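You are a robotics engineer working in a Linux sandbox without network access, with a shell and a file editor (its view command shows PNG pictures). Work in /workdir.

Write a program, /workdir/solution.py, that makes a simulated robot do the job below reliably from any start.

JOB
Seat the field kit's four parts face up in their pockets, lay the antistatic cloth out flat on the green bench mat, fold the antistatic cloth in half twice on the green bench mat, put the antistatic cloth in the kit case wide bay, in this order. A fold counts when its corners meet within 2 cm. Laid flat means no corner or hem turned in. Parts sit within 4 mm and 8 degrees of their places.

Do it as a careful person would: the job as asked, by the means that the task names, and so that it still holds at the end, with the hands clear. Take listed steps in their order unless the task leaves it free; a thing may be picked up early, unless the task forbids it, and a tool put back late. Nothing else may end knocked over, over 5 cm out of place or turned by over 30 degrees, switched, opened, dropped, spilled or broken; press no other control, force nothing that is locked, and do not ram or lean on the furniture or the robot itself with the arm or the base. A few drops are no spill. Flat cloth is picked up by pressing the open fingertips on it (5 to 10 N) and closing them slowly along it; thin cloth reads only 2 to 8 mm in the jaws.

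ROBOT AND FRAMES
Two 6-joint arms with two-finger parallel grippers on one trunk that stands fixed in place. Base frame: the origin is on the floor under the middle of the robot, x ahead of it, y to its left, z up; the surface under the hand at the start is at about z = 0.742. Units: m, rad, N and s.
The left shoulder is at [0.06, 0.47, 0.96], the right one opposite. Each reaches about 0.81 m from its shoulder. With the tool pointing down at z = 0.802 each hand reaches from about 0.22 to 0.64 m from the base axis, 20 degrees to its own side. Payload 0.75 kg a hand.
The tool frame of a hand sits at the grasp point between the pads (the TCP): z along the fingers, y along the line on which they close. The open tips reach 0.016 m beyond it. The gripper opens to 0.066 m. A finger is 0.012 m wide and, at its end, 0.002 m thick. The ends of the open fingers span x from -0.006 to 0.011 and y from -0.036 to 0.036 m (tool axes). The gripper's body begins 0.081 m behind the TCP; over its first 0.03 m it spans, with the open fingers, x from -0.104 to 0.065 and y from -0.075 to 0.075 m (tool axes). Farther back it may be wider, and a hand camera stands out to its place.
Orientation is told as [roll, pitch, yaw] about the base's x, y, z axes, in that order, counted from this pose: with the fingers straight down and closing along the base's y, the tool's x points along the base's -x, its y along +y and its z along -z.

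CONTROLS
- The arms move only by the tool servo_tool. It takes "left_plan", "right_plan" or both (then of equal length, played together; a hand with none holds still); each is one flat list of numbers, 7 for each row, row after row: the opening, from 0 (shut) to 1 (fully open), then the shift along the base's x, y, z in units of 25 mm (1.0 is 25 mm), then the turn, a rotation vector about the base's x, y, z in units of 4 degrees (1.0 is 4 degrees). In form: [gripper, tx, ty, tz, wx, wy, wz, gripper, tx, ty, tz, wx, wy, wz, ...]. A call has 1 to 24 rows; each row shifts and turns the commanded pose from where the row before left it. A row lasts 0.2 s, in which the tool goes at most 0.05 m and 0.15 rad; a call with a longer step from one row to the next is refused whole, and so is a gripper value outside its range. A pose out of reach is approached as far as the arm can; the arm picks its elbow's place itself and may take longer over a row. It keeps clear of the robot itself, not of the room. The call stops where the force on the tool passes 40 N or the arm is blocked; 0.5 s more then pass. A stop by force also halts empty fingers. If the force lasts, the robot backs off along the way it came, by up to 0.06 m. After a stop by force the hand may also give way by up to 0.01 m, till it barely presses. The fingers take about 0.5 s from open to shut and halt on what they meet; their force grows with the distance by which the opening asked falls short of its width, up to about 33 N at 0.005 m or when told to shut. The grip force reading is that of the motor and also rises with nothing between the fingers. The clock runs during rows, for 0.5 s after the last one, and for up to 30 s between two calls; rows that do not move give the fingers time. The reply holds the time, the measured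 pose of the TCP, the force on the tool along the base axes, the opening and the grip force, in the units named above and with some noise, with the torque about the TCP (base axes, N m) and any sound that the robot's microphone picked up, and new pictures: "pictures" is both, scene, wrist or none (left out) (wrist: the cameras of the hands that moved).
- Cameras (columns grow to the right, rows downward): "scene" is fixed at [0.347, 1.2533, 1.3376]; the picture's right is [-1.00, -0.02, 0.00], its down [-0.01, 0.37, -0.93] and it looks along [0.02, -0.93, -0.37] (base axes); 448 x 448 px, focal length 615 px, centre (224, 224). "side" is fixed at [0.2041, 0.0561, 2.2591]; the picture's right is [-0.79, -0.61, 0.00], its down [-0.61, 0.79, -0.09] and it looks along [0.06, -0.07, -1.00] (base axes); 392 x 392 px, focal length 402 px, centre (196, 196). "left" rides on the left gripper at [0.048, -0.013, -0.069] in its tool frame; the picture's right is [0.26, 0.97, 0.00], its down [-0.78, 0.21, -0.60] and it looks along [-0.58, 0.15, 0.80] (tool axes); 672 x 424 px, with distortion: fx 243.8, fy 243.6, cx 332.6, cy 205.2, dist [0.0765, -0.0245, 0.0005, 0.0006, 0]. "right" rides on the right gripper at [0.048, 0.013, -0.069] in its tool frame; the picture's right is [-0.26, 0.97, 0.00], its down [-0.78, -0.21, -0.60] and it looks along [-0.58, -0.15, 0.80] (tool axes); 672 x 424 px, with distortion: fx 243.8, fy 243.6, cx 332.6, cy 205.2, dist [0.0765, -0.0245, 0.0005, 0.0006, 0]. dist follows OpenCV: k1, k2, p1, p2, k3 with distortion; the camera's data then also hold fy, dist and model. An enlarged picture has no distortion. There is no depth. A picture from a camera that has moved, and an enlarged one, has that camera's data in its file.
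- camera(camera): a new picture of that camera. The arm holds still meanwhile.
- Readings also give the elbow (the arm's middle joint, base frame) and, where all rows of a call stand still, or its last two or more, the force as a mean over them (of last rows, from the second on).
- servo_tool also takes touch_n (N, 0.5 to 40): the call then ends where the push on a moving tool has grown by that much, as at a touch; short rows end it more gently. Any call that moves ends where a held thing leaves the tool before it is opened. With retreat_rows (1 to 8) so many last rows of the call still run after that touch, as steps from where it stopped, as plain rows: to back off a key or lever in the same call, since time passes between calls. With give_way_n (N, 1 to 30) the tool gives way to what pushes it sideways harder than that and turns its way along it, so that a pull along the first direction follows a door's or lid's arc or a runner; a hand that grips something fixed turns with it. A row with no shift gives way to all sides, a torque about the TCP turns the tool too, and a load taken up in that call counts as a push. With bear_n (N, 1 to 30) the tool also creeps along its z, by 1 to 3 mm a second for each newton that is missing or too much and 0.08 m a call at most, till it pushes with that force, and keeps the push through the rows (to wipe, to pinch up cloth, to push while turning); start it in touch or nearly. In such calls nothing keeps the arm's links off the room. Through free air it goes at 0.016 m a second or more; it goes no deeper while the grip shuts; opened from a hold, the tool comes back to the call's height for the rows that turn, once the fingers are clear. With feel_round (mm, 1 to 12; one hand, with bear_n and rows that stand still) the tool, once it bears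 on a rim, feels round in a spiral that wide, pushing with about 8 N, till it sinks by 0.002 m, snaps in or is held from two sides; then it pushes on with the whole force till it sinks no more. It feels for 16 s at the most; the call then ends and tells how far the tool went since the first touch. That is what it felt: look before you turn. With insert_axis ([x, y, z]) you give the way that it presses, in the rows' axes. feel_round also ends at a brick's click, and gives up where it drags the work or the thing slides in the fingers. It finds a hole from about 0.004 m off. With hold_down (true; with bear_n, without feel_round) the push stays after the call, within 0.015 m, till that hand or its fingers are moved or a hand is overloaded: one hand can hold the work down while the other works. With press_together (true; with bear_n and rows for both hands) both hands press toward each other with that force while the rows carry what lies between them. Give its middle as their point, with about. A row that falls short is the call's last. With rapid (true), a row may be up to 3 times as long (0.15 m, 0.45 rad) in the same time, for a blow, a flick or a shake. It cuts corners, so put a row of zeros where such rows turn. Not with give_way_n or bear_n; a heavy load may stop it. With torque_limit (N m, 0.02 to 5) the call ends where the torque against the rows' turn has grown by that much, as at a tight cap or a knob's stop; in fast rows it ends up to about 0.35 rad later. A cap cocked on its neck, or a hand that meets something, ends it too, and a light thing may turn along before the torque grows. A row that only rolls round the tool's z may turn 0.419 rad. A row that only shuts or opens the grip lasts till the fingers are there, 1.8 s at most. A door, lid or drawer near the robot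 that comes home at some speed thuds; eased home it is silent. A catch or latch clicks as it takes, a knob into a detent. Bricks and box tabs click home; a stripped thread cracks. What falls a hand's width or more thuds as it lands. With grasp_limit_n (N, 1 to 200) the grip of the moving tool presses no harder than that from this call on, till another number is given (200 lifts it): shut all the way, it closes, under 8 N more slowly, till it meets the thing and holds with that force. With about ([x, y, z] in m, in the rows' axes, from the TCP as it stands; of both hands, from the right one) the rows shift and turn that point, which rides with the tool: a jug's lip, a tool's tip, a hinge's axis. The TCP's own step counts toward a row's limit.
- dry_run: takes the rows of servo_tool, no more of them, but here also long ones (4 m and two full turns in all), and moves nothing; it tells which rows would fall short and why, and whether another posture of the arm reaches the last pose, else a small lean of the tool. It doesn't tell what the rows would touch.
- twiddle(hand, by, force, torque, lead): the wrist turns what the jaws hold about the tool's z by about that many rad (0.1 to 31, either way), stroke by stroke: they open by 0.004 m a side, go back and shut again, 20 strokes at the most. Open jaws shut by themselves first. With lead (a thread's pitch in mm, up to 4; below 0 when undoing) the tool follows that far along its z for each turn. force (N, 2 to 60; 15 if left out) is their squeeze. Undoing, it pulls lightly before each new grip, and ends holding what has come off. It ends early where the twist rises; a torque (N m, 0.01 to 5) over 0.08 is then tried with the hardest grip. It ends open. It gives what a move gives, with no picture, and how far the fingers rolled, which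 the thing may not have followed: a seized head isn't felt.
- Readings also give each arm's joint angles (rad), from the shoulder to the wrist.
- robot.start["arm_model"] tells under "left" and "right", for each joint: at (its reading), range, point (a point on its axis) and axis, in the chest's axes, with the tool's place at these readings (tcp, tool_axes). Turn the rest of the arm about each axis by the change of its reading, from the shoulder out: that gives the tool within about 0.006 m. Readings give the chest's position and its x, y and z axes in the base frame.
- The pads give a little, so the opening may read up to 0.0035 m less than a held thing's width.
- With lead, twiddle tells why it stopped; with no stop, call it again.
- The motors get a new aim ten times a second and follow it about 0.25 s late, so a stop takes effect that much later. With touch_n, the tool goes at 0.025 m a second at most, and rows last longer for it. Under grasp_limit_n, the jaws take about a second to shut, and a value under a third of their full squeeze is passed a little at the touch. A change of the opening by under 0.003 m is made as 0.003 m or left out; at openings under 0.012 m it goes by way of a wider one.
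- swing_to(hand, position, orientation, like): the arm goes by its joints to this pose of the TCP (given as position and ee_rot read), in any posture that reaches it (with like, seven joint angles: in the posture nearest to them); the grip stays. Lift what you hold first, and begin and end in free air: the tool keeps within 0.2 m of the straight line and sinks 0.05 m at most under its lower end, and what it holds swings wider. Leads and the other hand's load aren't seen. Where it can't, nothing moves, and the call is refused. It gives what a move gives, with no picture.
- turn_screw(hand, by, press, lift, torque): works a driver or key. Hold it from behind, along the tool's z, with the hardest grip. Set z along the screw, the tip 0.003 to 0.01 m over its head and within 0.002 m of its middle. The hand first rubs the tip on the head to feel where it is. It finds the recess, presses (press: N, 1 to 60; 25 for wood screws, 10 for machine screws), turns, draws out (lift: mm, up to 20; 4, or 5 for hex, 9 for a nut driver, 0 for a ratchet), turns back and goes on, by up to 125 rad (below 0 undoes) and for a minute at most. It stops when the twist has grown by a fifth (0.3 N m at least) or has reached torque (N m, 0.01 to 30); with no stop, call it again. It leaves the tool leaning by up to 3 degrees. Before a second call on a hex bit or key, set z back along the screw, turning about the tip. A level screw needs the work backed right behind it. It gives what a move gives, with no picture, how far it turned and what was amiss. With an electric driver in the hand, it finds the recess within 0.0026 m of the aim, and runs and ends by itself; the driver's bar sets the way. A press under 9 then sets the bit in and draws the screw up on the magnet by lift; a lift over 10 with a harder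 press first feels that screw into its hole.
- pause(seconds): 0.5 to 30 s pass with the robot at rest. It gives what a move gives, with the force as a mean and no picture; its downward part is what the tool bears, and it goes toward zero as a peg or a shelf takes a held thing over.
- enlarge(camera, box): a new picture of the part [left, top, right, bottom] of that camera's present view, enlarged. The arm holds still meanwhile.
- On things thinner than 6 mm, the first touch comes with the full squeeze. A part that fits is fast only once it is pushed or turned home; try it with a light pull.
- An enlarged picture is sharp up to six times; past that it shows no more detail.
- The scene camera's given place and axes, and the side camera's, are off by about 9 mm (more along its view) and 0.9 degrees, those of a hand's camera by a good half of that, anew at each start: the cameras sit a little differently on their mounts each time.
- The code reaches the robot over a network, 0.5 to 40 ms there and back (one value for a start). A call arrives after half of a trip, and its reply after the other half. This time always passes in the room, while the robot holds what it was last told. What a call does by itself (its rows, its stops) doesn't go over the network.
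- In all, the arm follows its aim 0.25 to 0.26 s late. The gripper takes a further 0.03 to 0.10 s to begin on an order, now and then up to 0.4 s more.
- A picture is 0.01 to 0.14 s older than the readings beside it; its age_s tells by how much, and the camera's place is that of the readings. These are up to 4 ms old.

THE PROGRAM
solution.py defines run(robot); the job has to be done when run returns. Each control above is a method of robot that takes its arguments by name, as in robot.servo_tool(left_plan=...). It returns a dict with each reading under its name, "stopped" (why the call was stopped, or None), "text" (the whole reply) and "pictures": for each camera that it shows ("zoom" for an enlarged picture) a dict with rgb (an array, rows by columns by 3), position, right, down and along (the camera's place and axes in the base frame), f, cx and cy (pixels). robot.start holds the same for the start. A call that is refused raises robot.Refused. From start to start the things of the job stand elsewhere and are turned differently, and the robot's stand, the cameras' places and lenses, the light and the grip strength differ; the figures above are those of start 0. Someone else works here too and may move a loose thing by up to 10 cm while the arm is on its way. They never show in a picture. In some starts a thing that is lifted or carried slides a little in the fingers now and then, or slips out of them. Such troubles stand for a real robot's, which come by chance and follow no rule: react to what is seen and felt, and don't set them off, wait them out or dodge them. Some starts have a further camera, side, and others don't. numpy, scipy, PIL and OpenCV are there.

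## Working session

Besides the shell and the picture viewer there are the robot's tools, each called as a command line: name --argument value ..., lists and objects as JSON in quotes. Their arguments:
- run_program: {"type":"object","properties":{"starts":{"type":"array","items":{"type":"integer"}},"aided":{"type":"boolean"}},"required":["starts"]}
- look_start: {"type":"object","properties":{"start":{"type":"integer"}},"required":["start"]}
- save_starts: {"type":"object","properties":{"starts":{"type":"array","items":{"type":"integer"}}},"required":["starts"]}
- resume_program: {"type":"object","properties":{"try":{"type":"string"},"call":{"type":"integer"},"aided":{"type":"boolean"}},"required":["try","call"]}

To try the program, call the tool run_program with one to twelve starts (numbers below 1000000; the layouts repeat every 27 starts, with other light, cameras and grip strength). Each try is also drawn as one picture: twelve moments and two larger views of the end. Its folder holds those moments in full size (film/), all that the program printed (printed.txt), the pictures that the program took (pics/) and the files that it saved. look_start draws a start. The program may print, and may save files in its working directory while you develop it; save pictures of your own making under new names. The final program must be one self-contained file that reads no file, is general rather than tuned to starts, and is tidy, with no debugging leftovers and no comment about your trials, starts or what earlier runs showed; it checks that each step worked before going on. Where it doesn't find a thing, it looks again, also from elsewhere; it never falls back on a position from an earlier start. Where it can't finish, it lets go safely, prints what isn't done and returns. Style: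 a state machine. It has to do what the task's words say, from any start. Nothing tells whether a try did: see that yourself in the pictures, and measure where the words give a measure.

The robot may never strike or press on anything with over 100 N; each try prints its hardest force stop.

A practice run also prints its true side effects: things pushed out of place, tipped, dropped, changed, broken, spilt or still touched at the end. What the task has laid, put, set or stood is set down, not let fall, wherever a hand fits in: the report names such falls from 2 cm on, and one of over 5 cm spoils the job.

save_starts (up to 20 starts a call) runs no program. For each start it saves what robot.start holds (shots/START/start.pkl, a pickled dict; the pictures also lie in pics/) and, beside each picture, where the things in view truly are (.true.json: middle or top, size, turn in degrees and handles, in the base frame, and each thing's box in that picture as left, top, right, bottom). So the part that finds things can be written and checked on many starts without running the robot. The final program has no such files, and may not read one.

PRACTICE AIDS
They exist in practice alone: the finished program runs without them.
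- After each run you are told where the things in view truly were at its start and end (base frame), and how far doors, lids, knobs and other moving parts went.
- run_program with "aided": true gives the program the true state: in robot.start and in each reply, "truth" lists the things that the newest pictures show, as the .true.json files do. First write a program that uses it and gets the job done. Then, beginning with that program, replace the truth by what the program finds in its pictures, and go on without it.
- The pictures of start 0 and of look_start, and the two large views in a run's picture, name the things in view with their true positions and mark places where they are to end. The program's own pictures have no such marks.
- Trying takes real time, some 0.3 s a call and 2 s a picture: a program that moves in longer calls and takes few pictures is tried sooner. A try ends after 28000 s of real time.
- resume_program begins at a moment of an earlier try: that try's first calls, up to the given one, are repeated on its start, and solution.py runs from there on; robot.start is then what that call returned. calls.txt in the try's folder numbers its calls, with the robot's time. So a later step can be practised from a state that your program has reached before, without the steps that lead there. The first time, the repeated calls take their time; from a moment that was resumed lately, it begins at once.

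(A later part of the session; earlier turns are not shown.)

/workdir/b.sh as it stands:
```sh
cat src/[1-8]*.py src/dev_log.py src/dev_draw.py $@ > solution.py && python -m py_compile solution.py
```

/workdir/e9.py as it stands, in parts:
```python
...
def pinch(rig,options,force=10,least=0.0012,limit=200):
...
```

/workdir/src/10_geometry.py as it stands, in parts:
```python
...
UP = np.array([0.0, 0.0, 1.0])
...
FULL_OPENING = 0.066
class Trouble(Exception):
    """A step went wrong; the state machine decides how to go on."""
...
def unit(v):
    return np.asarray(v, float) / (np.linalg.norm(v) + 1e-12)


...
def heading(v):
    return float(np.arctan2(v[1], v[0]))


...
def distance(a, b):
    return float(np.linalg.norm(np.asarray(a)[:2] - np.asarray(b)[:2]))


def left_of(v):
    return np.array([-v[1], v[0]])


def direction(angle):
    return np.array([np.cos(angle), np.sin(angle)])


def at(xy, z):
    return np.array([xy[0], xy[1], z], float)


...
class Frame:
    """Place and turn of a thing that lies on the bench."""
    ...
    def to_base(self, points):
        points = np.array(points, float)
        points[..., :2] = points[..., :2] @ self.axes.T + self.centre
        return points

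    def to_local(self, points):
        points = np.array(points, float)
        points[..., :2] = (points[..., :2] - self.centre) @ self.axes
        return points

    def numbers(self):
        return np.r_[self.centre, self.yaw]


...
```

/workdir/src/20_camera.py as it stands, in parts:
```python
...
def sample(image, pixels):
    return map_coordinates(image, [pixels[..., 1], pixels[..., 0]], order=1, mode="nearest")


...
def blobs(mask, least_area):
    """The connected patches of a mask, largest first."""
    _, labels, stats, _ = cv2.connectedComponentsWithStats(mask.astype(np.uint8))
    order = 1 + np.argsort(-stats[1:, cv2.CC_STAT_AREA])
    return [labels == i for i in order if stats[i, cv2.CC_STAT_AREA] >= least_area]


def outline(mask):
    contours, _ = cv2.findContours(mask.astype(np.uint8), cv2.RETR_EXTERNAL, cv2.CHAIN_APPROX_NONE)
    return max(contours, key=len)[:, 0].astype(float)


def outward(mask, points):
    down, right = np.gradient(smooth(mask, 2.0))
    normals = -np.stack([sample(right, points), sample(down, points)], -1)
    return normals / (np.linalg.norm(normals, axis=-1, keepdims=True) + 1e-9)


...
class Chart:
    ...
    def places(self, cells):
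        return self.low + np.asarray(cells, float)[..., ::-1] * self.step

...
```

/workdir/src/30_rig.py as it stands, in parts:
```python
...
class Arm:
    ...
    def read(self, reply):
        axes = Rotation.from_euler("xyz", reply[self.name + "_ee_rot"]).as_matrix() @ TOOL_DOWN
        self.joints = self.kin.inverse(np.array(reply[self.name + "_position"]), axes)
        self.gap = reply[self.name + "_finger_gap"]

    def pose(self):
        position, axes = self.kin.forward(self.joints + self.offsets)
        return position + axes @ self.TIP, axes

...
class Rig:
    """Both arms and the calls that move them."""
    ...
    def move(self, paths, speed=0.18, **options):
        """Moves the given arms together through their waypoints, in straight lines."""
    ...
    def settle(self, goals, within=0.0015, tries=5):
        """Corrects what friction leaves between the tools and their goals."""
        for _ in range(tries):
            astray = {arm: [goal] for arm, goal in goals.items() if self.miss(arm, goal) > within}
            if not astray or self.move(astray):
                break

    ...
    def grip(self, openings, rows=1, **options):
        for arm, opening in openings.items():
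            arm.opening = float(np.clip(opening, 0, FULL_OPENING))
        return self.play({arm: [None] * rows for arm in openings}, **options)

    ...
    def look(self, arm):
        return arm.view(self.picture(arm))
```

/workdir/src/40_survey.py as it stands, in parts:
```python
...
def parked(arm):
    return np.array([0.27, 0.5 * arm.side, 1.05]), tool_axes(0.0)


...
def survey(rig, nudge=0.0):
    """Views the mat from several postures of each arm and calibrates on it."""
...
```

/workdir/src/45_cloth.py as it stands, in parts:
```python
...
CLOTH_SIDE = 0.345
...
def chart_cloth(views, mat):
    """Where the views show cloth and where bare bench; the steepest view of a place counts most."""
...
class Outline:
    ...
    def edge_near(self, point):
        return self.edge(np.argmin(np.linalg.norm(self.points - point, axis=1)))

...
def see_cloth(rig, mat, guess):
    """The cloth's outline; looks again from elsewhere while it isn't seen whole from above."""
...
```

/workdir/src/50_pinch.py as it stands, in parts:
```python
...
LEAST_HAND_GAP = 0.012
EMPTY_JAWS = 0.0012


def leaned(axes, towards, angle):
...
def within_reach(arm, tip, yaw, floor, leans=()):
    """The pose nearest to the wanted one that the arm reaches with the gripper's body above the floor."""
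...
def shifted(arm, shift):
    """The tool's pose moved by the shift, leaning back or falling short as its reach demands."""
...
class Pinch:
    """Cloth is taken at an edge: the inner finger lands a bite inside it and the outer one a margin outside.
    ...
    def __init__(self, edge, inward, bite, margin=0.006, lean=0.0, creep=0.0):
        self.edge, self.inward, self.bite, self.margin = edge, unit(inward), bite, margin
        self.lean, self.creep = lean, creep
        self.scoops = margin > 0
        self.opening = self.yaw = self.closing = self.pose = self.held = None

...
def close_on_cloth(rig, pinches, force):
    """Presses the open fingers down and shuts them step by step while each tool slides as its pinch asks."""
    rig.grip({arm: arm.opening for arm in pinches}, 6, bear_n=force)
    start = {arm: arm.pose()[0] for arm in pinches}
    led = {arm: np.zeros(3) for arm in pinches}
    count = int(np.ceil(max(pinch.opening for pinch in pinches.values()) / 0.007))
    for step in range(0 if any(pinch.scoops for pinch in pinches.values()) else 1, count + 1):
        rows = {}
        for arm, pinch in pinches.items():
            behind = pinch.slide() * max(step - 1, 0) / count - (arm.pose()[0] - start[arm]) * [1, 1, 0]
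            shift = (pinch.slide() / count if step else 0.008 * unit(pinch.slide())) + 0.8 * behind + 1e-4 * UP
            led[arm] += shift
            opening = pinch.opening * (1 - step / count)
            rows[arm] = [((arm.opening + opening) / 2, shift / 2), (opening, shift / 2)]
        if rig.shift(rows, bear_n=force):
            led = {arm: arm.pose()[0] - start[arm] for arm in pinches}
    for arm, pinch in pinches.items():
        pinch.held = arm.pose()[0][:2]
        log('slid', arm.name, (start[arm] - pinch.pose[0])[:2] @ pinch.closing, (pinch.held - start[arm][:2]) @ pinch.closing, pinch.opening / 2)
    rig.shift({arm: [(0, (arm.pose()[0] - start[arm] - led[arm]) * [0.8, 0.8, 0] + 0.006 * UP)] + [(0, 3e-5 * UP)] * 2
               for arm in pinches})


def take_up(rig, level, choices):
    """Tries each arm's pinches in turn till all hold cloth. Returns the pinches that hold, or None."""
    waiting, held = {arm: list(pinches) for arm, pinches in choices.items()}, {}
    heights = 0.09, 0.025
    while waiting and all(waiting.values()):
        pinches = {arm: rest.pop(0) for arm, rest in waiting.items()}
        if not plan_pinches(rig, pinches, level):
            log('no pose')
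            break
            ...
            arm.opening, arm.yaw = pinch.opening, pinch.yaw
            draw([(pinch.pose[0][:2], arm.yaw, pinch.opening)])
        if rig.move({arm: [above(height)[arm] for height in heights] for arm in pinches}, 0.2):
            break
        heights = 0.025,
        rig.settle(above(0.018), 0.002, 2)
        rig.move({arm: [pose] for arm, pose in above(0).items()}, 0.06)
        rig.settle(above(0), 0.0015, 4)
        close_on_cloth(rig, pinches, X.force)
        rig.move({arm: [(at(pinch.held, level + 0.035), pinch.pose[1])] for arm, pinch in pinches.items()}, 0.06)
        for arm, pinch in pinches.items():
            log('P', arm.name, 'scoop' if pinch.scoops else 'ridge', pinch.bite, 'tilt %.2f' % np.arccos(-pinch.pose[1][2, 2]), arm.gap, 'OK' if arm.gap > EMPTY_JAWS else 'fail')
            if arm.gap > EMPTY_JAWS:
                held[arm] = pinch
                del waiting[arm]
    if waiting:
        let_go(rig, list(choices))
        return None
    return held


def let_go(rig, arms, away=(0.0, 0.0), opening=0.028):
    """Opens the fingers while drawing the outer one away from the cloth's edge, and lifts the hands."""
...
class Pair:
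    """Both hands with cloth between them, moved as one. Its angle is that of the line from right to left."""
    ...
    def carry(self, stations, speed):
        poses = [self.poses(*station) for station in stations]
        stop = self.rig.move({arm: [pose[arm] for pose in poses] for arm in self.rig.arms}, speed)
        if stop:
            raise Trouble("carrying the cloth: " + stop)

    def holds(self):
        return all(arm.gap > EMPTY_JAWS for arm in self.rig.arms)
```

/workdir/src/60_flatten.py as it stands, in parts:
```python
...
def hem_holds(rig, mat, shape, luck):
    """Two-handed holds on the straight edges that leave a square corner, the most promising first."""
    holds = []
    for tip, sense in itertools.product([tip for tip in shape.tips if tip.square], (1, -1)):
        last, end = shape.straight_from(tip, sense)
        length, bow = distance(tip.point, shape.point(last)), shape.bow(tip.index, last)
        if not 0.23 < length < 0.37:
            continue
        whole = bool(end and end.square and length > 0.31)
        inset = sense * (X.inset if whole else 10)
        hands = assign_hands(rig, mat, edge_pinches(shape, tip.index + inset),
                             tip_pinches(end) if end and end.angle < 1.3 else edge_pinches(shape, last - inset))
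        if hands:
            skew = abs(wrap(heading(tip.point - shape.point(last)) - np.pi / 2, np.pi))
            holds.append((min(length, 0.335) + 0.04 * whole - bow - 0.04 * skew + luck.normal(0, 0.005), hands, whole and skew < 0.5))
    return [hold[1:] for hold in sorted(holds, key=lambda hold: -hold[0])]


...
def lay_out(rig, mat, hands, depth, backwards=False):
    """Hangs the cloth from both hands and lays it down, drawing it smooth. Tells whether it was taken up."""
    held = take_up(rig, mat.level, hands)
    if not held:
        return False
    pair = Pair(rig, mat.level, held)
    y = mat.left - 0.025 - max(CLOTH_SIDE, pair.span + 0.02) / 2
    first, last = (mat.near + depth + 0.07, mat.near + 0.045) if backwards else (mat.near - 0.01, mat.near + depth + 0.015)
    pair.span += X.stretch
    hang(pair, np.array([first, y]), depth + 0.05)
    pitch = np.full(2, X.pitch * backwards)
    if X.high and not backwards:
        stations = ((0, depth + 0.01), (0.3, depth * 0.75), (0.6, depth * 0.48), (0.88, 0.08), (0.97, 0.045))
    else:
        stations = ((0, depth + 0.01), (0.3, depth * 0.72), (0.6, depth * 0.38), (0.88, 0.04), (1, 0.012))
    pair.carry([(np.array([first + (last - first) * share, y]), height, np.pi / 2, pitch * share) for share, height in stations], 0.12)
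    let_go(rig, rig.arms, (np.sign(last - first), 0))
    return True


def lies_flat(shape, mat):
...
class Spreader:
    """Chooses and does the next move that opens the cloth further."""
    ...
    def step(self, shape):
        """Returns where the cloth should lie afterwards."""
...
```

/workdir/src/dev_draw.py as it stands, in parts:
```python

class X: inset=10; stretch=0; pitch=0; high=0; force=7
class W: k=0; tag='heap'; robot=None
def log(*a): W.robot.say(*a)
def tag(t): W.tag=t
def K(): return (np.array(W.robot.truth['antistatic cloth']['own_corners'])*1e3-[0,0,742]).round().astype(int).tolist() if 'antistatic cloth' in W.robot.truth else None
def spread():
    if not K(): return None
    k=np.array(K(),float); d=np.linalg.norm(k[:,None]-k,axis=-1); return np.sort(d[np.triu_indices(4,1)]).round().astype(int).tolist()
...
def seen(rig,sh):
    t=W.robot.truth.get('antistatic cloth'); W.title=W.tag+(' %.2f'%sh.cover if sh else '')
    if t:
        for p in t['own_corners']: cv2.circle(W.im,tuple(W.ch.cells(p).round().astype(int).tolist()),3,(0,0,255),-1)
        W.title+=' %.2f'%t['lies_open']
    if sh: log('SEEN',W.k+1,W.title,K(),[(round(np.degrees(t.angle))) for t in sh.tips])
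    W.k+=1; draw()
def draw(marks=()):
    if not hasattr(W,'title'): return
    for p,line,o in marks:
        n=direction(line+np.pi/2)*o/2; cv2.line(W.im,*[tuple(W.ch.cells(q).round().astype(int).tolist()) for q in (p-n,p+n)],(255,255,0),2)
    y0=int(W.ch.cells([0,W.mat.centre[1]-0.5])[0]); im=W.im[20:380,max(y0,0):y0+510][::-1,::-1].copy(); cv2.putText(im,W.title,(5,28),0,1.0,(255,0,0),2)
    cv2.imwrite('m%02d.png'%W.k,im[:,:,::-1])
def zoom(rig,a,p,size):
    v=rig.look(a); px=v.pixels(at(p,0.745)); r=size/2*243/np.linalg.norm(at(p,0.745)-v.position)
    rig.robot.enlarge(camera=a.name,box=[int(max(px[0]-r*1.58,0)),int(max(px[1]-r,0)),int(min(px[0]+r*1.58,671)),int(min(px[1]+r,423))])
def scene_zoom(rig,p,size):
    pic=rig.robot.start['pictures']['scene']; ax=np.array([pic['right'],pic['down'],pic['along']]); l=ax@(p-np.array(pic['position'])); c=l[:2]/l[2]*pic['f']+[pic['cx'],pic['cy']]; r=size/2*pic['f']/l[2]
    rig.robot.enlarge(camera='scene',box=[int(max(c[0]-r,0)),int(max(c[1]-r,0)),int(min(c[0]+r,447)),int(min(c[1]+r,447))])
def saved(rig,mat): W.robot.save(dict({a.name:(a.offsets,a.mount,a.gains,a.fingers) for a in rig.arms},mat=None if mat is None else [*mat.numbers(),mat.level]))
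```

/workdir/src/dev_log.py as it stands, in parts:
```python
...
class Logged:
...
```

```bash
cd /workdir && python - <<'E'
def sub(f,a,b):
    s=open(f).read(); assert s.count(a)==1,(f,a,s.count(a)); open(f,'w').write(s.replace(a,b))
sub('src/60_flatten.py','(X.inset if whole else 10)','(8 if whole else 10)')
sub('src/60_flatten.py','''    pair.span += X.stretch
''','')
sub('src/60_flatten.py','''    pitch = np.full(2, X.pitch * backwards)
    if X.high and not backwards:
        stations = ((0, depth + 0.01), (0.3, depth * 0.75), (0.6, depth * 0.48), (0.88, 0.08), (0.97, 0.045))
    else:
        stations = ((0, depth + 0.01), (0.3, depth * 0.72), (0.6, depth * 0.38), (0.88, 0.04), (1, 0.012))
    pair.carry([(np.array([first + (last - first) * share, y]), height, np.pi / 2, pitch * share) for share, height in stations], 0.12)
''','''    stations = [(0, depth + 0.01), (0.3, depth * 0.73)]
    stations += [(0.6, depth * 0.38), (0.88, 0.04), (1, 0.012)] if backwards else [(0.6, depth * 0.48), (0.88, 0.08), (1, 0.04)]
    pair.carry([(np.array([first + (last - first) * share, y]), height, np.pi / 2) for share, height in stations], 0.12)
''')
sub('src/60_flatten.py','(mat.near - 0.01, mat.near + depth + 0.015)','(mat.near - 0.005, mat.near + depth + 0.015)')
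sub('src/50_pinch.py','X.force)','PRESS_ON_CLOTH)')
sub('src/50_pinch.py','EMPTY_JAWS = 0.0012\n','EMPTY_JAWS = 0.0012\nPRESS_ON_CLOTH = 5\n')
sub('src/50_pinch.py','''        pinch.held = arm.pose()[0][:2]
''','''        pinch.held = arm.pose()[0][:2]
        pinch.depth = pinch.bite + (start[arm] - pinch.pose[0])[:2] @ pinch.closing
''')
sub('src/50_pinch.py','self.pose = self.held = None','self.pose = self.held = self.depth = None')
sub('src/50_pinch.py','''            raise Trouble("carrying the cloth: " + stop)

    def holds(self):
        return all(arm.gap > EMPTY_JAWS for arm in self.rig.arms)''','''            raise Trouble("carrying the cloth: " + stop)
        if min(arm.gap for arm in self.rig.arms) < EMPTY_JAWS:
            raise Trouble("the cloth slipped out of a hand")

    def arrive(self, *station):
        poses = self.poses(*station)
        self.rig.move({arm: [pose] for arm, pose in poses.items()}, 0.05)
        self.rig.settle(poses, 0.0015, 4)


def put_cloth_down(rig, mat):
    """Whatever cloth the hands still hold is brought over the mat, lowered and let go."""
    holding = [arm for arm in rig.arms if arm.opening == 0 and arm.gap > EMPTY_JAWS]
    empty = [arm for arm in rig.arms if arm not in holding]
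    for arm in empty:
        arm.opening = FULL_OPENING
        rig.move({arm: [shifted(arm, 0.06 * UP)]})
        rig.move({arm: [parked(arm)]})
    if holding:
        tips = np.array([arm.pose()[0] for arm in holding])
        middle = tips.mean(0)
        over = at(np.clip(middle[:2], mat.centre - [0.1, 0.1], mat.centre + [0.0, 0.05]), middle[2]) - middle
        for shift in (over, (mat.level + 0.025 - tips[:, 2].min()) * UP):
            rig.move({arm: [shifted(arm, shift)] for arm in holding}, 0.1)
        let_go(rig, holding)''')
sub('src/50_pinch.py','''def take_up(rig, level, choices):''','''def take_up(rig, level, choices, least=EMPTY_JAWS):''')
sub('src/50_pinch.py','''            if arm.gap > EMPTY_JAWS:
                held[arm] = pinch''','''            if arm.gap > least:
                held[arm] = pinch''')
open('src/70_fold.py','w').write('''

# ---------------------------------------------------------------- folding

def free_end(rig, mat, guess, width):
    """The cloth's end that lies on the mat, as a frame on the middle of its edge with x into the cloth."""
    chart, cloth, bench = chart_cloth([rig.look(arm) for arm in rig.arms], mat)
    cells = np.vstack([np.zeros((0, 2))] + [outline(patch) for patch in blobs(cloth, 200)])
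    normals = outward(cloth, cells)
    bare = sample(bench.astype(float), cells + 4 * normals) > 0.5
    points, normals = chart.places(cells[bare] + 0.5 * normals[bare]), normals[bare][:, ::-1] @ guess.axes
    along, across = guess.to_local(points).T
    edge = (normals[:, 0] < -0.8) & (abs(along) < 0.07) & (abs(across) < width / 2 + 0.03)
    if edge.sum() < 30:
        raise Trouble("the cloth's free end isn't to be seen")
    sides = ((abs(normals[:, 1]) > 0.8) & (along < np.median(along[edge]) + 0.06)
             & (abs(normals[:, 1] * across - width / 2) < 0.05))

    def errors(x):
        local = Frame(*x[:3]).to_local(points)
        return np.r_[local[edge, 0], abs(local[sides, 1]) - x[3] / 2, 3 * (x[3] - width), 0.05 * guess.to_local(x[:2])[1]]
    fit = least_squares(errors, np.r_[guess.numbers(), width], loss="soft_l1", f_scale=0.002).x
    log('end', fit, guess.numbers(), edge.sum(), (sides & (across > 0)).sum(), (sides & (across < 0)).sum(), K())
    tag('end'); seen(rig, None); draw([(Frame(*fit[:3]).to_base([0, s * fit[3] / 2]), fit[2] + np.pi / 2, 0.02) for s in (1, -1)] + [(fit[:2], fit[2], fit[3])])  # dev
    return Frame(*fit[:3]), fit[3]


def fold_once(rig, mat, shape):
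    """Hangs the cloth from its near hem, lays the free half down and brings the hem back onto its end."""
    left, right = rig.arms
    corners = dict(zip(rig.arms, shape.corners()))
    along = unit(corners[left] - corners[right])
    held = take_up(rig, mat.level, {
        arm: [Pinch(shape.edge_near(corners[arm] - arm.side * X.inset1 * along)[0], -left_of(along), bite)
              for bite in (0.022, 0.028, 0.034)] for arm in rig.arms})
    if not held:
        raise Trouble("the hem can't be taken up")
    pair = Pair(rig, mat.level, held)
    off_middle = (pair.centre - (corners[left] + corners[right]) / 2) @ along
    depth = CLOTH_SIDE - np.mean([pinch.depth for pinch in held.values()])
    place = Frame(mat.near + 0.03, np.clip(-0.14, mat.right + 0.19, mat.left - 0.195), 0)
    body = pair.centre - 0.08 * left_of(along)

    def station(forward, height, splay=(0.0, 0.0)):
        return place.to_base([forward, 0]), height, np.pi / 2, (0.0, 0.0), splay
    pair.carry([((pair.centre + body) / 2, 0.12, pair.angle), (body, 0.25, pair.angle), (body, depth + 0.03, pair.angle),
                station(-0.02, depth + 0.03)], 0.14)
    rig.grip({left: 0, right: 0}, 3)
    pair.carry([station(-0.02, depth + 0.005), station(0.06, depth - 0.035), station(0.195, 0.2), station(0.245, 0.115),
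                station(0.15, 0.125, (-0.1, -0.2))], 0.1)
    end, _ = free_end(rig, mat, place, CLOTH_SIDE - 0.002)
    goals = {arm: end.to_base([held[arm].depth + X.out1, off_middle + arm.side * pair.span / 2]) for arm in rig.arms}
    goal, angle, inward = (goals[left] + goals[right]) / 2, heading(goals[left] - goals[right]), direction(end.yaw)
    pair.carry([(goal + 0.07 * inward, 0.085, angle), (goal + 0.015 * inward, 0.035, angle)], 0.08)
    pair.arrive(goal, 0.014, angle)
    log('placed', [(a.pose()[0] - at(goals[a], mat.level)) * 1e3 for a in rig.arms], [held[a].depth for a in rig.arms])
    let_go(rig, rig.arms, -inward)
    return end.to_base([CLOTH_SIDE / 4, 0])


def fold_again(rig, mat, shape):
    """Takes the strip's left end, tows the other end within reach of both hands and turns the first over onto it."""
    left, right = rig.arms
    near_left, near_right, far_right, far_left = shape.corners()
    along = unit(far_left - near_left)
    inward = -left_of(along)
    held = take_up(rig, mat.level, {right: [Pinch(shape.edge_near(near_left + X.inset2 * along)[0], inward, bite, 0.008, 0.3, X.creep)
                                            for bite in (X.bite2, 0.036, 0.044)]}, 0.003)
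    if not held:
        raise Trouble("the strip's open corner can't be taken up")
    rig.move({right: [within_reach(right, right.pose()[0], right.yaw, mat.level, [(-along, 0.4), (inward, 0.4)])]})
    peek(rig, right, 'R pinched')  # dev
    other = take_up(rig, mat.level, {left: [Pinch(shape.edge_near(far_left - 0.02 * along)[0], inward, bite, 0.008, 0, X.creep)
                                            for bite in (X.bite2, 0.036, 0.044)]}, 0.003)
    if not other:
        raise Trouble("the strip's closed corner can't be taken up")
    peek(rig, left, 'L pinched')  # dev
    held.update(other)
    pair = Pair(rig, mat.level, held)
    inset, depth = (held[right].held - near_left) @ along, CLOTH_SIDE - held[right].depth
    far_end = (near_right + far_right) / 2
    aside = (pair.centre - far_end) @ along
    tow = max(0.0, min(mat.left - 0.185, -0.1) - far_end[1])
    place, apart = Frame(*(far_end - tow * inward), heading(-inward)), (0.35, 0.35)

    def station(forward, height, splay=apart):
        return place.to_base([forward, -aside]), height, pair.angle, (0.0, 0.0), splay
    pair.carry([(pair.centre, 0.06, pair.angle, (0.0, 0.0), apart), station(depth - 0.6 * tow - 0.03, 0.13),
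                station(depth - 0.05, 0.13), station(0.22, 0.14), station(0.15, 0.135, (0.7, 0.0))], 0.08)
    end, width = free_end(rig, mat, place, distance(far_right, near_right))
    goals = {right: end.to_base([held[right].depth + X.out2, width / 2 - inset])}
    goals[left] = end.to_base([held[left].depth + X.out2, width / 2 - inset - pair.span])
    goal, angle, inward = (goals[left] + goals[right]) / 2, heading(goals[left] - goals[right]), direction(end.yaw)
    pitch = np.array([0.0, -0.6])
    pair.carry([(goal + 0.07 * inward, 0.095, angle, pitch / 2, apart), (goal + 0.015 * inward, 0.045, angle, pitch, apart)], 0.08)
    pair.arrive(goal, 0.02, angle, pitch, apart)
    log('placed', [(a.pose()[0] - at(goals[a], mat.level)) * 1e3 for a in rig.arms], [held[a].depth for a in rig.arms])
    peek(rig, right, 'placed'); scene_zoom(rig, at(goal, mat.level + 0.02), 0.3)  # dev
    for arm in rig.arms:
        let_go(rig, [arm], -inward)
    return end.to_base([CLOTH_SIDE / 4, 0])
''')
sub('src/dev_draw.py','class X: inset=10; stretch=0; pitch=0; high=0; force=7','''class X: inset1=0.025; out1=0.003; inset2=0.035; bite2=0.03; creep=0.004; out2=0.0
def peek(rig,arm,what): rig.robot.camera(camera=arm.name); log('peek',what,K())''')
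E
cat > g3m.py <<'E'
def run(robot):
    W.robot=robot=Logged(robot); rig=Rig(robot); mat=None; hist=[]
    try:
        mat=survey(rig); log('mat',mat.numbers(),mat.level); guess=mat.centre+[-0.03,-0.35]; sp=Spreader(rig,mat)
        for k in range(16):
            sh=see_cloth(rig,mat,guess); hist.append(W.title[0]+W.title[-3:])
            try:
                if sh.cover>0.8 and lies_flat(sh,mat):
                    log('FLAT'); guess=fold_once(rig,mat,sh); tag('fold1'); sh=see_cloth(rig,mat,guess); c=sh.corners(); hist.append(spread()[:2]); log('FOLD1',spread(),c.tolist()); zoom(rig,rig.right,c[0],0.15); zoom(rig,rig.right,c[1],0.15)
                    guess=fold_again(rig,mat,sh); tag('fold2'); sh=see_cloth(rig,mat,guess); c=sh.corners(); hist.append(spread()); log('FOLD2',spread(),c.tolist()); zoom(rig,rig.right,sh.centre,0.25); scene_zoom(rig,at(sh.centre,mat.level+0.02),0.3); break
                guess=sp.step(sh)
            except Trouble as e: log('TROUBLE',e); hist.append('TROUBLE'); put_cloth_down(rig,mat); guess=mat.centre
        print(robot.t,*hist)
    finally: saved(rig,mat)
E
sh b.sh g3m.py
```

```text
(no output)
```

run_program --starts '[4,5,11,16,3,12,15,17,18,19]' --aided true

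```text
start 4: the program crashed; ended at 207 s after 183 calls; force stops 0; side effects: none; picture: runs/030_start4/film.png
truly, at the start (base frame, m): strap tester middle [0.316, 0.225, 0.757], turned 111.0 degrees; earthing block middle [0.443, 0.462, 0.759], turned -124.0 degrees; fuse pack middle [0.331, 0.481, 0.757], turned 179.0 degrees; cord reel middle [0.303, 0.305, 0.756], turned 123.0 degrees; antistatic cloth middle [0.511, -0.452, 0.757], its own corners [[0.38, -0.437, 0.741], [0.513, -0.388, 0.741], [0.569, -0.545, 0.741], [0.492, -0.563, 0.741]], 27% lying open; green bench mat top [0.5, -0.09, 0.742], turned -90.0 degrees; kit case wide bay top [0.565, 0.272, 0.744], turned -90.0 degrees; kit case middle [0.528, 0.272, 0.753], turned -180.0 degrees
truly, at the end (base frame, m): strap tester middle [0.316, 0.225, 0.757], turned 111.0 degrees; earthing block middle [0.443, 0.462, 0.759], turned -124.0 degrees; fuse pack middle [0.331, 0.481, 0.757], turned 179.0 degrees; cord reel middle [0.303, 0.305, 0.756], turned 123.0 degrees; antistatic cloth middle [0.377, -0.111, 0.745], its own corners [[0.287, 0.06, 0.743], [0.298, 0.059, 0.745], [0.304, -0.28, 0.76], [0.3, -0.284, 0.744]], 50% lying open; green bench mat top [0.5, -0.09, 0.742], turned -90.0 degrees; kit case wide bay top [0.565, 0.272, 0.744], turned -90.0 degrees
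Traceback (most recent call last):
  File "solution.py", line 1252, in run
    log('FLAT'); guess=fold_once(rig,mat,sh); tag('fold1'); sh=see_cloth(rig,mat,guess); c=sh.corners(); hist.append(spread()[:2]); log('FOLD1',spread(),c.tolist()); zoom(rig,rig.right,c[0],0.15); zoom(rig,rig.right,c[1],0.15)
                                                                                                                                                                                                     ~~~~^^^^^^^^^^^^^^^^^^^^^^^^^
  File "solution.py", line 1239, in zoom
    rig.robot.enlarge(camera=a.name,box=[int(max(px[0]-r*1.58,0)),int(max(px[1]-r,0)),int(min(px[0]+r*1.58,671)),int(min(px[1]+r,423))])
    ~~~~~~~~~~~~~~~~~^^^^^^^^^^^^^^^^^^^^^^^^^^^^^^^^^^^^^^^^^^^^^^^^^^^^^^^^^^^^^^^^^^^^^^^^^^^^^^^^^^^^^^^^^^^^^^^^^^^^^^^^^^^^^^^^^^^
  File "solution.py", line 1199, in f
    r=getattr(s.robot,name)(**kw); s.upd(r); s.t=r.get('time',s.t)
Refused: -158 is not a number from 0 to 424

start 5: the program crashed; ended at 535 s after 450 calls; force stops 0; side effects: none; picture: runs/030_start5/film.png
truly, at the start (base frame, m): strap tester middle [0.343, 0.145, 0.758], turned -180.0 degrees; earthing block middle [0.331, 0.42, 0.759], turned -29.0 degrees; fuse pack middle [0.429, 0.436, 0.757], turned -100.0 degrees; cord reel middle [0.311, 0.27, 0.756], turned 82.0 degrees; antistatic cloth middle [0.457, -0.467, 0.759], its own corners [[0.35, -0.495, 0.741], [0.424, -0.414, 0.741], [0.533, -0.535, 0.741], [0.507, -0.593, 0.741]], 26% lying open; green bench mat top [0.501, -0.09, 0.742], turned -90.0 degrees; kit case wide bay top [0.565, 0.272, 0.744], turned -90.0 degrees; kit case middle [0.528, 0.272, 0.753], turned -180.0 degrees
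truly, at the end (base frame, m): strap tester middle [0.343, 0.145, 0.758], turned -180.0 degrees; earthing block middle [0.331, 0.42, 0.759], turned -29.0 degrees; fuse pack middle [0.429, 0.436, 0.757], turned -100.0 degrees; cord reel middle [0.311, 0.27, 0.756], turned 82.0 degrees; antistatic cloth middle [0.38, -0.123, 0.745], its own corners [[0.3, 0.048, 0.743], [0.306, -0.283, 0.748], [0.298, -0.294, 0.743], [0.293, 0.04, 0.743]], 51% lying open; green bench mat top [0.501, -0.09, 0.742], turned -90.0 degrees; kit case wide bay top [0.565, 0.272, 0.744], turned -90.0 degrees
Traceback (most recent call last):
  File "solution.py", line 1252, in run
    log('FLAT'); guess=fold_once(rig,mat,sh); tag('fold1'); sh=see_cloth(rig,mat,guess); c=sh.corners(); hist.append(spread()[:2]); log('FOLD1',spread(),c.tolist()); zoom(rig,rig.right,c[0],0.15); zoom(rig,rig.right,c[1],0.15)
                                                                                                                                                                                                     ~~~~^^^^^^^^^^^^^^^^^^^^^^^^^
  File "solution.py", line 1239, in zoom
    rig.robot.enlarge(camera=a.name,box=[int(max(px[0]-r*1.58,0)),int(max(px[1]-r,0)),int(min(px[0]+r*1.58,671)),int(min(px[1]+r,423))])
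    ~~~~~~~~~~~~~~~~~^^^^^^^^^^^^^^^^^^^^^^^^^^^^^^^^^^^^^^^^^^^^^^^^^^^^^^^^^^^^^^^^^^^^^^^^^^^^^^^^^^^^^^^^^^^^^^^^^^^^^^^^^^^^^^^^^^^
  File "solution.py", line 1199, in f
    r=getattr(s.robot,name)(**kw); s.upd(r); s.t=r.get('time',s.t)
Refused: -144 is not a number from 0 to 424

start 11: the program crashed; ended at 287 s after 244 calls; force stops 0; side effects: none; picture: runs/030_start11/film.png
truly, at the start (base frame, m): strap tester middle [0.33, 0.26, 0.757], turned -84.0 degrees; earthing block middle [0.341, 0.45, 0.759], turned -131.0 degrees; fuse pack middle [0.316, 0.361, 0.757], turned -65.0 degrees; cord reel middle [0.305, 0.181, 0.756], turned 57.0 degrees; antistatic cloth middle [0.458, -0.533, 0.76], its own corners [[0.358, -0.523, 0.741], [0.457, -0.471, 0.741], [0.497, -0.631, 0.741], [0.423, -0.649, 0.764]], 28% lying open; green bench mat top [0.5, -0.09, 0.742], turned -90.0 degrees; kit case wide bay top [0.565, 0.272, 0.744], turned -90.0 degrees; kit case middle [0.528, 0.272, 0.753], turned -180.0 degrees
truly, at the end (base frame, m): strap tester middle [0.33, 0.26, 0.757], turned -84.0 degrees; earthing block middle [0.341, 0.45, 0.759], turned -131.0 degrees; fuse pack middle [0.316, 0.361, 0.757], turned -65.0 degrees; cord reel middle [0.305, 0.181, 0.756], turned 57.0 degrees; antistatic cloth middle [0.377, -0.109, 0.745], its own corners [[0.306, 0.053, 0.743], [0.3, 0.058, 0.758], [0.302, -0.276, 0.745], [0.294, -0.281, 0.743]], 50% lying open; green bench mat top [0.5, -0.09, 0.742], turned -90.0 degrees; kit case wide bay top [0.565, 0.272, 0.744], turned -90.0 degrees
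Traceback (most recent call last):
  File "solution.py", line 1252, in run
    log('FLAT'); guess=fold_once(rig,mat,sh); tag('fold1'); sh=see_cloth(rig,mat,guess); c=sh.corners(); hist.append(spread()[:2]); log('FOLD1',spread(),c.tolist()); zoom(rig,rig.right,c[0],0.15); zoom(rig,rig.right,c[1],0.15)
                                                                                                                                                                                                     ~~~~^^^^^^^^^^^^^^^^^^^^^^^^^
  File "solution.py", line 1239, in zoom
    rig.robot.enlarge(camera=a.name,box=[int(max(px[0]-r*1.58,0)),int(max(px[1]-r,0)),int(min(px[0]+r*1.58,671)),int(min(px[1]+r,423))])
    ~~~~~~~~~~~~~~~~~^^^^^^^^^^^^^^^^^^^^^^^^^^^^^^^^^^^^^^^^^^^^^^^^^^^^^^^^^^^^^^^^^^^^^^^^^^^^^^^^^^^^^^^^^^^^^^^^^^^^^^^^^^^^^^^^^^^
  File "solution.py", line 1199, in f
    r=getattr(s.robot,name)(**kw); s.upd(r); s.t=r.get('time',s.t)
Refused: -149 is not a number from 0 to 424

start 16: the program ran to its end; ended at 728 s after 597 calls; force stops 0; side effects: none; picture: runs/030_start16/film.png
truly, at the start (base frame, m): strap tester middle [0.347, 0.232, 0.757], turned -86.0 degrees; earthing block middle [0.361, 0.359, 0.759], turned -35.0 degrees; fuse pack middle [0.368, 0.448, 0.757], turned 132.0 degrees; cord reel middle [0.357, 0.157, 0.756], turned -164.0 degrees; antistatic cloth middle [0.479, -0.503, 0.758], its own corners [[0.369, -0.473, 0.741], [0.478, -0.444, 0.741], [0.548, -0.602, 0.741], [0.445, -0.567, 0.751]], 27% lying open; green bench mat top [0.551, -0.09, 0.742], turned -90.0 degrees; kit case wide bay top [0.615, 0.272, 0.744], turned -90.0 degrees; kit case middle [0.578, 0.272, 0.753], turned -180.0 degrees
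truly, at the end (base frame, m): strap tester middle [0.347, 0.232, 0.757], turned -86.0 degrees; earthing block middle [0.361, 0.359, 0.759], turned -35.0 degrees; fuse pack middle [0.368, 0.448, 0.757], turned 132.0 degrees; cord reel middle [0.357, 0.157, 0.756], turned -164.0 degrees; antistatic cloth middle [0.501, -0.069, 0.744], its own corners [[0.677, -0.24, 0.746], [0.338, -0.234, 0.743], [0.342, 0.102, 0.743], [0.666, 0.091, 0.743]], 98% lying open; green bench mat top [0.551, -0.09, 0.742], turned -90.0 degrees; kit case wide bay top [0.615, 0.272, 0.744], turned -90.0 degrees; kit case middle [0.578, 0.272, 0.753], turned -180.0 degrees; reject bin middle [0.875, 0.43, 0.79], turned -93.0 degrees
728.0 h.27 d.39 k.29 d.48 d.40 d.33 k.35 d.40 d.34 k.47 k.42 d.32 d.44 h.78 h.88 h.97

start 3: the program crashed; ended at 460 s after 378 calls; force stops 0; side effects: none; picture: runs/030_start3/film.png
truly, at the start (base frame, m): strap tester middle [0.332, 0.181, 0.757], turned -105.0 degrees; earthing block middle [0.329, 0.248, 0.759], turned -81.0 degrees; fuse pack middle [0.368, 0.352, 0.757], turned 118.0 degrees; cord reel middle [0.264, 0.06, 0.756], turned -126.0 degrees; antistatic cloth middle [0.443, -0.589, 0.759], its own corners [[0.342, -0.54, 0.741], [0.464, -0.523, 0.741], [0.484, -0.696, 0.741], [0.372, -0.681, 0.741]], 25% lying open; green bench mat top [0.501, -0.19, 0.742], turned -90.0 degrees; kit case wide bay top [0.565, 0.172, 0.744], turned -90.0 degrees; kit case middle [0.528, 0.172, 0.753], turned -180.0 degrees
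truly, at the end (base frame, m): strap tester middle [0.332, 0.181, 0.757], turned -105.0 degrees; earthing block middle [0.329, 0.248, 0.759], turned -81.0 degrees; fuse pack middle [0.368, 0.352, 0.757], turned 118.0 degrees; cord reel middle [0.264, 0.06, 0.756], turned -126.0 degrees; antistatic cloth middle [0.373, -0.191, 0.745], its own corners [[0.285, -0.029, 0.76], [0.302, -0.039, 0.743], [0.315, -0.369, 0.745], [0.317, -0.34, 0.77]], 50% lying open; green bench mat top [0.501, -0.19, 0.742], turned -90.0 degrees; kit case wide bay top [0.565, 0.172, 0.744], turned -90.0 degrees
truly, parts that move: shipping carton right bottom flap turns from 90 (shut) to 0 (open) degrees: -0 at the start, -0 to -0 on the way, -0 at the end; shipping carton back bottom flap turns from 90 (shut) to 0 (open) degrees: 0 at the start, 0 to 0 on the way, 0 at the end; shipping carton right wall turns from 90 (shut) to 0 (open) degrees: 2 at the start, 2 to 2 on the way, 2 at the end; shipping carton back wall turns from 90 (shut) to 0 (open) degrees: 178 at the start, 178 to 178 on the way, 178 at the end
Traceback (most recent call last):
  File "solution.py", line 1252, in run
    log('FLAT'); guess=fold_once(rig,mat,sh); tag('fold1'); sh=see_cloth(rig,mat,guess); c=sh.corners(); hist.append(spread()[:2]); log('FOLD1',spread(),c.tolist()); zoom(rig,rig.right,c[0],0.15); zoom(rig,rig.right,c[1],0.15)
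                                                                                                                                                                                                     ~~~~^^^^^^^^^^^^^^^^^^^^^^^^^
  File "solution.py", line 1239, in zoom
    rig.robot.enlarge(camera=a.name,box=[int(max(px[0]-r*1.58,0)),int(max(px[1]-r,0)),int(min(px[0]+r*1.58,671)),int(min(px[1]+r,423))])
    ~~~~~~~~~~~~~~~~~^^^^^^^^^^^^^^^^^^^^^^^^^^^^^^^^^^^^^^^^^^^^^^^^^^^^^^^^^^^^^^^^^^^^^^^^^^^^^^^^^^^^^^^^^^^^^^^^^^^^^^^^^^^^^^^^^^^
  File "solution.py", line 1199, in f
    r=getattr(s.robot,name)(**kw); s.upd(r); s.t=r.get('time',s.t)
Refused: -137 is not a number from 0 to 424

start 12: the program crashed; ended at 392 s after 328 calls; force stops 0; side effects: none; picture: runs/030_start12/film.png
truly, at the start (base frame, m): strap tester middle [0.32, 0.197, 0.757], turned -82.0 degrees; earthing block middle [0.335, 0.269, 0.759], turned -113.0 degrees; fuse pack middle [0.312, 0.35, 0.757], turned -10.0 degrees; cord reel middle [0.311, 0.121, 0.756], turned -88.0 degrees; antistatic cloth middle [0.438, -0.51, 0.757], its own corners [[0.334, -0.463, 0.741], [0.451, -0.44, 0.741], [0.491, -0.614, 0.741], [0.452, -0.535, 0.778]], 24% lying open; green bench mat top [0.501, -0.14, 0.742], turned -90.0 degrees; kit case wide bay top [0.565, 0.222, 0.744], turned -90.0 degrees; kit case middle [0.528, 0.222, 0.753], turned -180.0 degrees
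truly, at the end (base frame, m): strap tester middle [0.32, 0.197, 0.757], turned -82.0 degrees; earthing block middle [0.335, 0.269, 0.759], turned -113.0 degrees; fuse pack middle [0.312, 0.35, 0.757], turned -10.0 degrees; cord reel middle [0.311, 0.121, 0.756], turned -88.0 degrees; antistatic cloth middle [0.374, -0.139, 0.745], its own corners [[0.295, -0.305, 0.745], [0.316, 0.026, 0.745], [0.301, 0.028, 0.746], [0.292, -0.31, 0.743]], 49% lying open; green bench mat top [0.501, -0.14, 0.742], turned -90.0 degrees; kit case wide bay top [0.565, 0.222, 0.744], turned -90.0 degrees
truly, parts that move: shipping carton right bottom flap turns from 90 (shut) to 0 (open) degrees: -0 at the start, -0 to -0 on the way, -0 at the end; shipping carton back bottom flap turns from 90 (shut) to 0 (open) degrees: 0 at the start, 0 to 0 on the way, 0 at the end; shipping carton right wall turns from 90 (shut) to 0 (open) degrees: 2 at the start, 2 to 2 on the way, 2 at the end
Traceback (most recent call last):
  File "solution.py", line 1252, in run
    log('FLAT'); guess=fold_once(rig,mat,sh); tag('fold1'); sh=see_cloth(rig,mat,guess); c=sh.corners(); hist.append(spread()[:2]); log('FOLD1',spread(),c.tolist()); zoom(rig,rig.right,c[0],0.15); zoom(rig,rig.right,c[1],0.15)
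                                                                                                                                                                                                     ~~~~^^^^^^^^^^^^^^^^^^^^^^^^^
  File "solution.py", line 1239, in zoom
    rig.robot.enlarge(camera=a.name,box=[int(max(px[0]-r*1.58,0)),int(max(px[1]-r,0)),int(min(px[0]+r*1.58,671)),int(min(px[1]+r,423))])
    ~~~~~~~~~~~~~~~~~^^^^^^^^^^^^^^^^^^^^^^^^^^^^^^^^^^^^^^^^^^^^^^^^^^^^^^^^^^^^^^^^^^^^^^^^^^^^^^^^^^^^^^^^^^^^^^^^^^^^^^^^^^^^^^^^^^^
  File "solution.py", line 1199, in f
    r=getattr(s.robot,name)(**kw); s.upd(r); s.t=r.get('time',s.t)
Refused: -137 is not a number from 0 to 424

start 15: the program crashed; ended at 307 s after 262 calls; force stops 0; side effects: none; picture: runs/030_start15/film.png
truly, at the start (base frame, m): strap tester middle [0.433, 0.44, 0.757], turned 127.0 degrees; earthing block middle [0.303, 0.289, 0.759], turned -92.0 degrees; fuse pack middle [0.315, 0.428, 0.757], turned 168.0 degrees; cord reel middle [0.319, 0.181, 0.756], turned 135.0 degrees; antistatic cloth middle [0.525, -0.394, 0.758], its own corners [[0.406, -0.391, 0.741], [0.524, -0.341, 0.741], [0.601, -0.467, 0.741], [0.533, -0.441, 0.784]], 25% lying open; green bench mat top [0.5, -0.09, 0.742], turned -90.0 degrees; kit case wide bay top [0.565, 0.272, 0.744], turned -90.0 degrees; kit case middle [0.528, 0.272, 0.753], turned -180.0 degrees
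truly, at the end (base frame, m): strap tester middle [0.433, 0.44, 0.757], turned 127.0 degrees; earthing block middle [0.303, 0.289, 0.759], turned -92.0 degrees; fuse pack middle [0.315, 0.428, 0.757], turned 168.0 degrees; cord reel middle [0.319, 0.181, 0.756], turned 135.0 degrees; antistatic cloth middle [0.383, -0.141, 0.746], its own corners [[0.307, -0.304, 0.769], [0.31, 0.021, 0.763], [0.301, 0.03, 0.743], [0.318, -0.297, 0.761]], 49% lying open; green bench mat top [0.5, -0.09, 0.742], turned -90.0 degrees; kit case wide bay top [0.565, 0.272, 0.744], turned -90.0 degrees
Traceback (most recent call last):
  File "solution.py", line 1252, in run
    log('FLAT'); guess=fold_once(rig,mat,sh); tag('fold1'); sh=see_cloth(rig,mat,guess); c=sh.corners(); hist.append(spread()[:2]); log('FOLD1',spread(),c.tolist()); zoom(rig,rig.right,c[0],0.15); zoom(rig,rig.right,c[1],0.15)
                                                                                                                                                                                                     ~~~~^^^^^^^^^^^^^^^^^^^^^^^^^
  File "solution.py", line 1239, in zoom
    rig.robot.enlarge(camera=a.name,box=[int(max(px[0]-r*1.58,0)),int(max(px[1]-r,0)),int(min(px[0]+r*1.58,671)),int(min(px[1]+r,423))])
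    ~~~~~~~~~~~~~~~~~^^^^^^^^^^^^^^^^^^^^^^^^^^^^^^^^^^^^^^^^^^^^^^^^^^^^^^^^^^^^^^^^^^^^^^^^^^^^^^^^^^^^^^^^^^^^^^^^^^^^^^^^^^^^^^^^^^^
  File "solution.py", line 1199, in f
    r=getattr(s.robot,name)(**kw); s.upd(r); s.t=r.get('time',s.t)
Refused: -119 is not a number from 0 to 424

start 17: the program crashed; ended at 223 s after 195 calls; force stops 0; side effects: none; picture: runs/030_start17/film.png
truly, at the start (base frame, m): strap tester middle [0.313, 0.3, 0.757], turned -85.0 degrees; earthing block middle [0.413, 0.451, 0.759], turned -77.0 degrees; fuse pack middle [0.301, 0.373, 0.757], turned -8.0 degrees; cord reel middle [0.312, 0.185, 0.756], turned -99.0 degrees; antistatic cloth middle [0.45, -0.503, 0.758], its own corners [[0.319, -0.489, 0.741], [0.443, -0.444, 0.741], [0.526, -0.598, 0.741], [0.433, -0.604, 0.741]], 27% lying open; green bench mat top [0.5, -0.09, 0.742], turned -90.0 degrees; kit case wide bay top [0.565, 0.272, 0.744], turned -90.0 degrees; kit case middle [0.528, 0.272, 0.753], turned -180.0 degrees
truly, at the end (base frame, m): strap tester middle [0.313, 0.3, 0.757], turned -85.0 degrees; earthing block middle [0.413, 0.451, 0.759], turned -77.0 degrees; fuse pack middle [0.301, 0.373, 0.757], turned -8.0 degrees; cord reel middle [0.312, 0.185, 0.756], turned -99.0 degrees; antistatic cloth middle [0.375, -0.12, 0.745], its own corners [[0.304, 0.049, 0.761], [0.308, -0.282, 0.745], [0.286, -0.291, 0.743], [0.304, 0.047, 0.743]], 50% lying open; green bench mat top [0.5, -0.09, 0.742], turned -90.0 degrees; kit case wide bay top [0.565, 0.272, 0.744], turned -90.0 degrees
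Traceback (most recent call last):
  File "solution.py", line 1252, in run
    log('FLAT'); guess=fold_once(rig,mat,sh); tag('fold1'); sh=see_cloth(rig,mat,guess); c=sh.corners(); hist.append(spread()[:2]); log('FOLD1',spread(),c.tolist()); zoom(rig,rig.right,c[0],0.15); zoom(rig,rig.right,c[1],0.15)
                                                                                                                                                                                                     ~~~~^^^^^^^^^^^^^^^^^^^^^^^^^
  File "solution.py", line 1239, in zoom
    rig.robot.enlarge(camera=a.name,box=[int(max(px[0]-r*1.58,0)),int(max(px[1]-r,0)),int(min(px[0]+r*1.58,671)),int(min(px[1]+r,423))])
    ~~~~~~~~~~~~~~~~~^^^^^^^^^^^^^^^^^^^^^^^^^^^^^^^^^^^^^^^^^^^^^^^^^^^^^^^^^^^^^^^^^^^^^^^^^^^^^^^^^^^^^^^^^^^^^^^^^^^^^^^^^^^^^^^^^^^
  File "solution.py", line 1199, in f
    r=getattr(s.robot,name)(**kw); s.upd(r); s.t=r.get('time',s.t)
Refused: -143 is not a number from 0 to 424

start 18: the program crashed; ended at 534 s after 434 calls; force stops 1, the hardest at 40 N; side effects: none; picture: runs/030_start18/film.png
truly, at the start (base frame, m): strap tester middle [0.308, 0.228, 0.757], turned -104.0 degrees; earthing block middle [0.322, 0.442, 0.759], turned -69.0 degrees; fuse pack middle [0.337, 0.372, 0.757], turned -119.0 degrees; cord reel middle [0.325, 0.155, 0.756], turned 120.0 degrees; antistatic cloth middle [0.444, -0.499, 0.756], its own corners [[0.313, -0.501, 0.741], [0.419, -0.441, 0.741], [0.522, -0.579, 0.741], [0.445, -0.599, 0.744]], 28% lying open; green bench mat top [0.5, -0.09, 0.742], turned -90.0 degrees; kit case wide bay top [0.565, 0.272, 0.744], turned -90.0 degrees; kit case middle [0.528, 0.272, 0.753], turned -180.0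 degrees
truly, at the end (base frame, m): strap tester middle [0.308, 0.228, 0.757], turned -104.0 degrees; earthing block middle [0.322, 0.442, 0.759], turned -69.0 degrees; fuse pack middle [0.337, 0.372, 0.757], turned -119.0 degrees; cord reel middle [0.325, 0.155, 0.756], turned 120.0 degrees; antistatic cloth middle [0.38, -0.088, 0.744], its own corners [[0.313, 0.085, 0.743], [0.286, -0.251, 0.743], [0.281, -0.246, 0.743], [0.316, 0.075, 0.752]], 50% lying open; green bench mat top [0.5, -0.09, 0.742], turned -90.0 degrees; kit case wide bay top [0.565, 0.272, 0.744], turned -90.0 degrees
truly, parts that move: shipping carton right bottom flap turns from 90 (shut) to 0 (open) degrees: -0 at the start, -0 to -0 on the way, -0 at the end
Traceback (most recent call last):
  File "solution.py", line 1252, in run
    log('FLAT'); guess=fold_once(rig,mat,sh); tag('fold1'); sh=see_cloth(rig,mat,guess); c=sh.corners(); hist.append(spread()[:2]); log('FOLD1',spread(),c.tolist()); zoom(rig,rig.right,c[0],0.15); zoom(rig,rig.right,c[1],0.15)
                                                                                                                                                                                                     ~~~~^^^^^^^^^^^^^^^^^^^^^^^^^
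  File "solution.py", line 1239, in zoom
    rig.robot.enlarge(camera=a.name,box=[int(max(px[0]-r*1.58,0)),int(max(px[1]-r,0)),int(min(px[0]+r*1.58,671)),int(min(px[1]+r,423))])
    ~~~~~~~~~~~~~~~~~^^^^^^^^^^^^^^^^^^^^^^^^^^^^^^^^^^^^^^^^^^^^^^^^^^^^^^^^^^^^^^^^^^^^^^^^^^^^^^^^^^^^^^^^^^^^^^^^^^^^^^^^^^^^^^^^^^^
  File "solution.py", line 1199, in f
    r=getattr(s.robot,name)(**kw); s.upd(r); s.t=r.get('time',s.t)
Refused: -171 is not a number from 0 to 424

start 19: the program crashed; ended at 367 s after 323 calls; force stops 0; side effects: none; picture: runs/030_start19/film.png
truly, at the start (base frame, m): strap tester middle [0.308, 0.267, 0.757], turned 107.0 degrees; earthing block middle [0.325, 0.346, 0.759], turned 73.0 degrees; fuse pack middle [0.438, 0.433, 0.757], turned 172.0 degrees; cord reel middle [0.303, 0.174, 0.756], turned -107.0 degrees; antistatic cloth middle [0.487, -0.506, 0.758], its own corners [[0.384, -0.493, 0.741], [0.492, -0.459, 0.741], [0.542, -0.602, 0.741], [0.462, -0.61, 0.741]], 25% lying open; green bench mat top [0.5, -0.09, 0.742], turned -90.0 degrees; kit case wide bay top [0.565, 0.272, 0.744], turned -90.0 degrees; kit case middle [0.528, 0.272, 0.753], turned -180.0 degrees
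truly, at the end (base frame, m): strap tester middle [0.308, 0.267, 0.757], turned 107.0 degrees; earthing block middle [0.325, 0.346, 0.759], turned 73.0 degrees; fuse pack middle [0.438, 0.433, 0.757], turned 172.0 degrees; cord reel middle [0.303, 0.174, 0.756], turned -107.0 degrees; antistatic cloth middle [0.381, -0.122, 0.745], its own corners [[0.302, 0.037, 0.743], [0.303, 0.042, 0.762], [0.311, -0.29, 0.76], [0.31, -0.293, 0.757]], 50% lying open; green bench mat top [0.5, -0.09, 0.742], turned -90.0 degrees; kit case wide bay top [0.565, 0.272, 0.744], turned -90.0 degrees
Traceback (most recent call last):
  File "solution.py", line 1252, in run
    log('FLAT'); guess=fold_once(rig,mat,sh); tag('fold1'); sh=see_cloth(rig,mat,guess); c=sh.corners(); hist.append(spread()[:2]); log('FOLD1',spread(),c.tolist()); zoom(rig,rig.right,c[0],0.15); zoom(rig,rig.right,c[1],0.15)
                                                                                                                                                                                                     ~~~~^^^^^^^^^^^^^^^^^^^^^^^^^
  File "solution.py", line 1239, in zoom
    rig.robot.enlarge(camera=a.name,box=[int(max(px[0]-r*1.58,0)),int(max(px[1]-r,0)),int(min(px[0]+r*1.58,671)),int(min(px[1]+r,423))])
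    ~~~~~~~~~~~~~~~~~^^^^^^^^^^^^^^^^^^^^^^^^^^^^^^^^^^^^^^^^^^^^^^^^^^^^^^^^^^^^^^^^^^^^^^^^^^^^^^^^^^^^^^^^^^^^^^^^^^^^^^^^^^^^^^^^^^^
  File "solution.py", line 1199, in f
    r=getattr(s.robot,name)(**kw); s.upd(r); s.t=r.get('time',s.t)
Refused: -141 is not a number from 0 to 424
```

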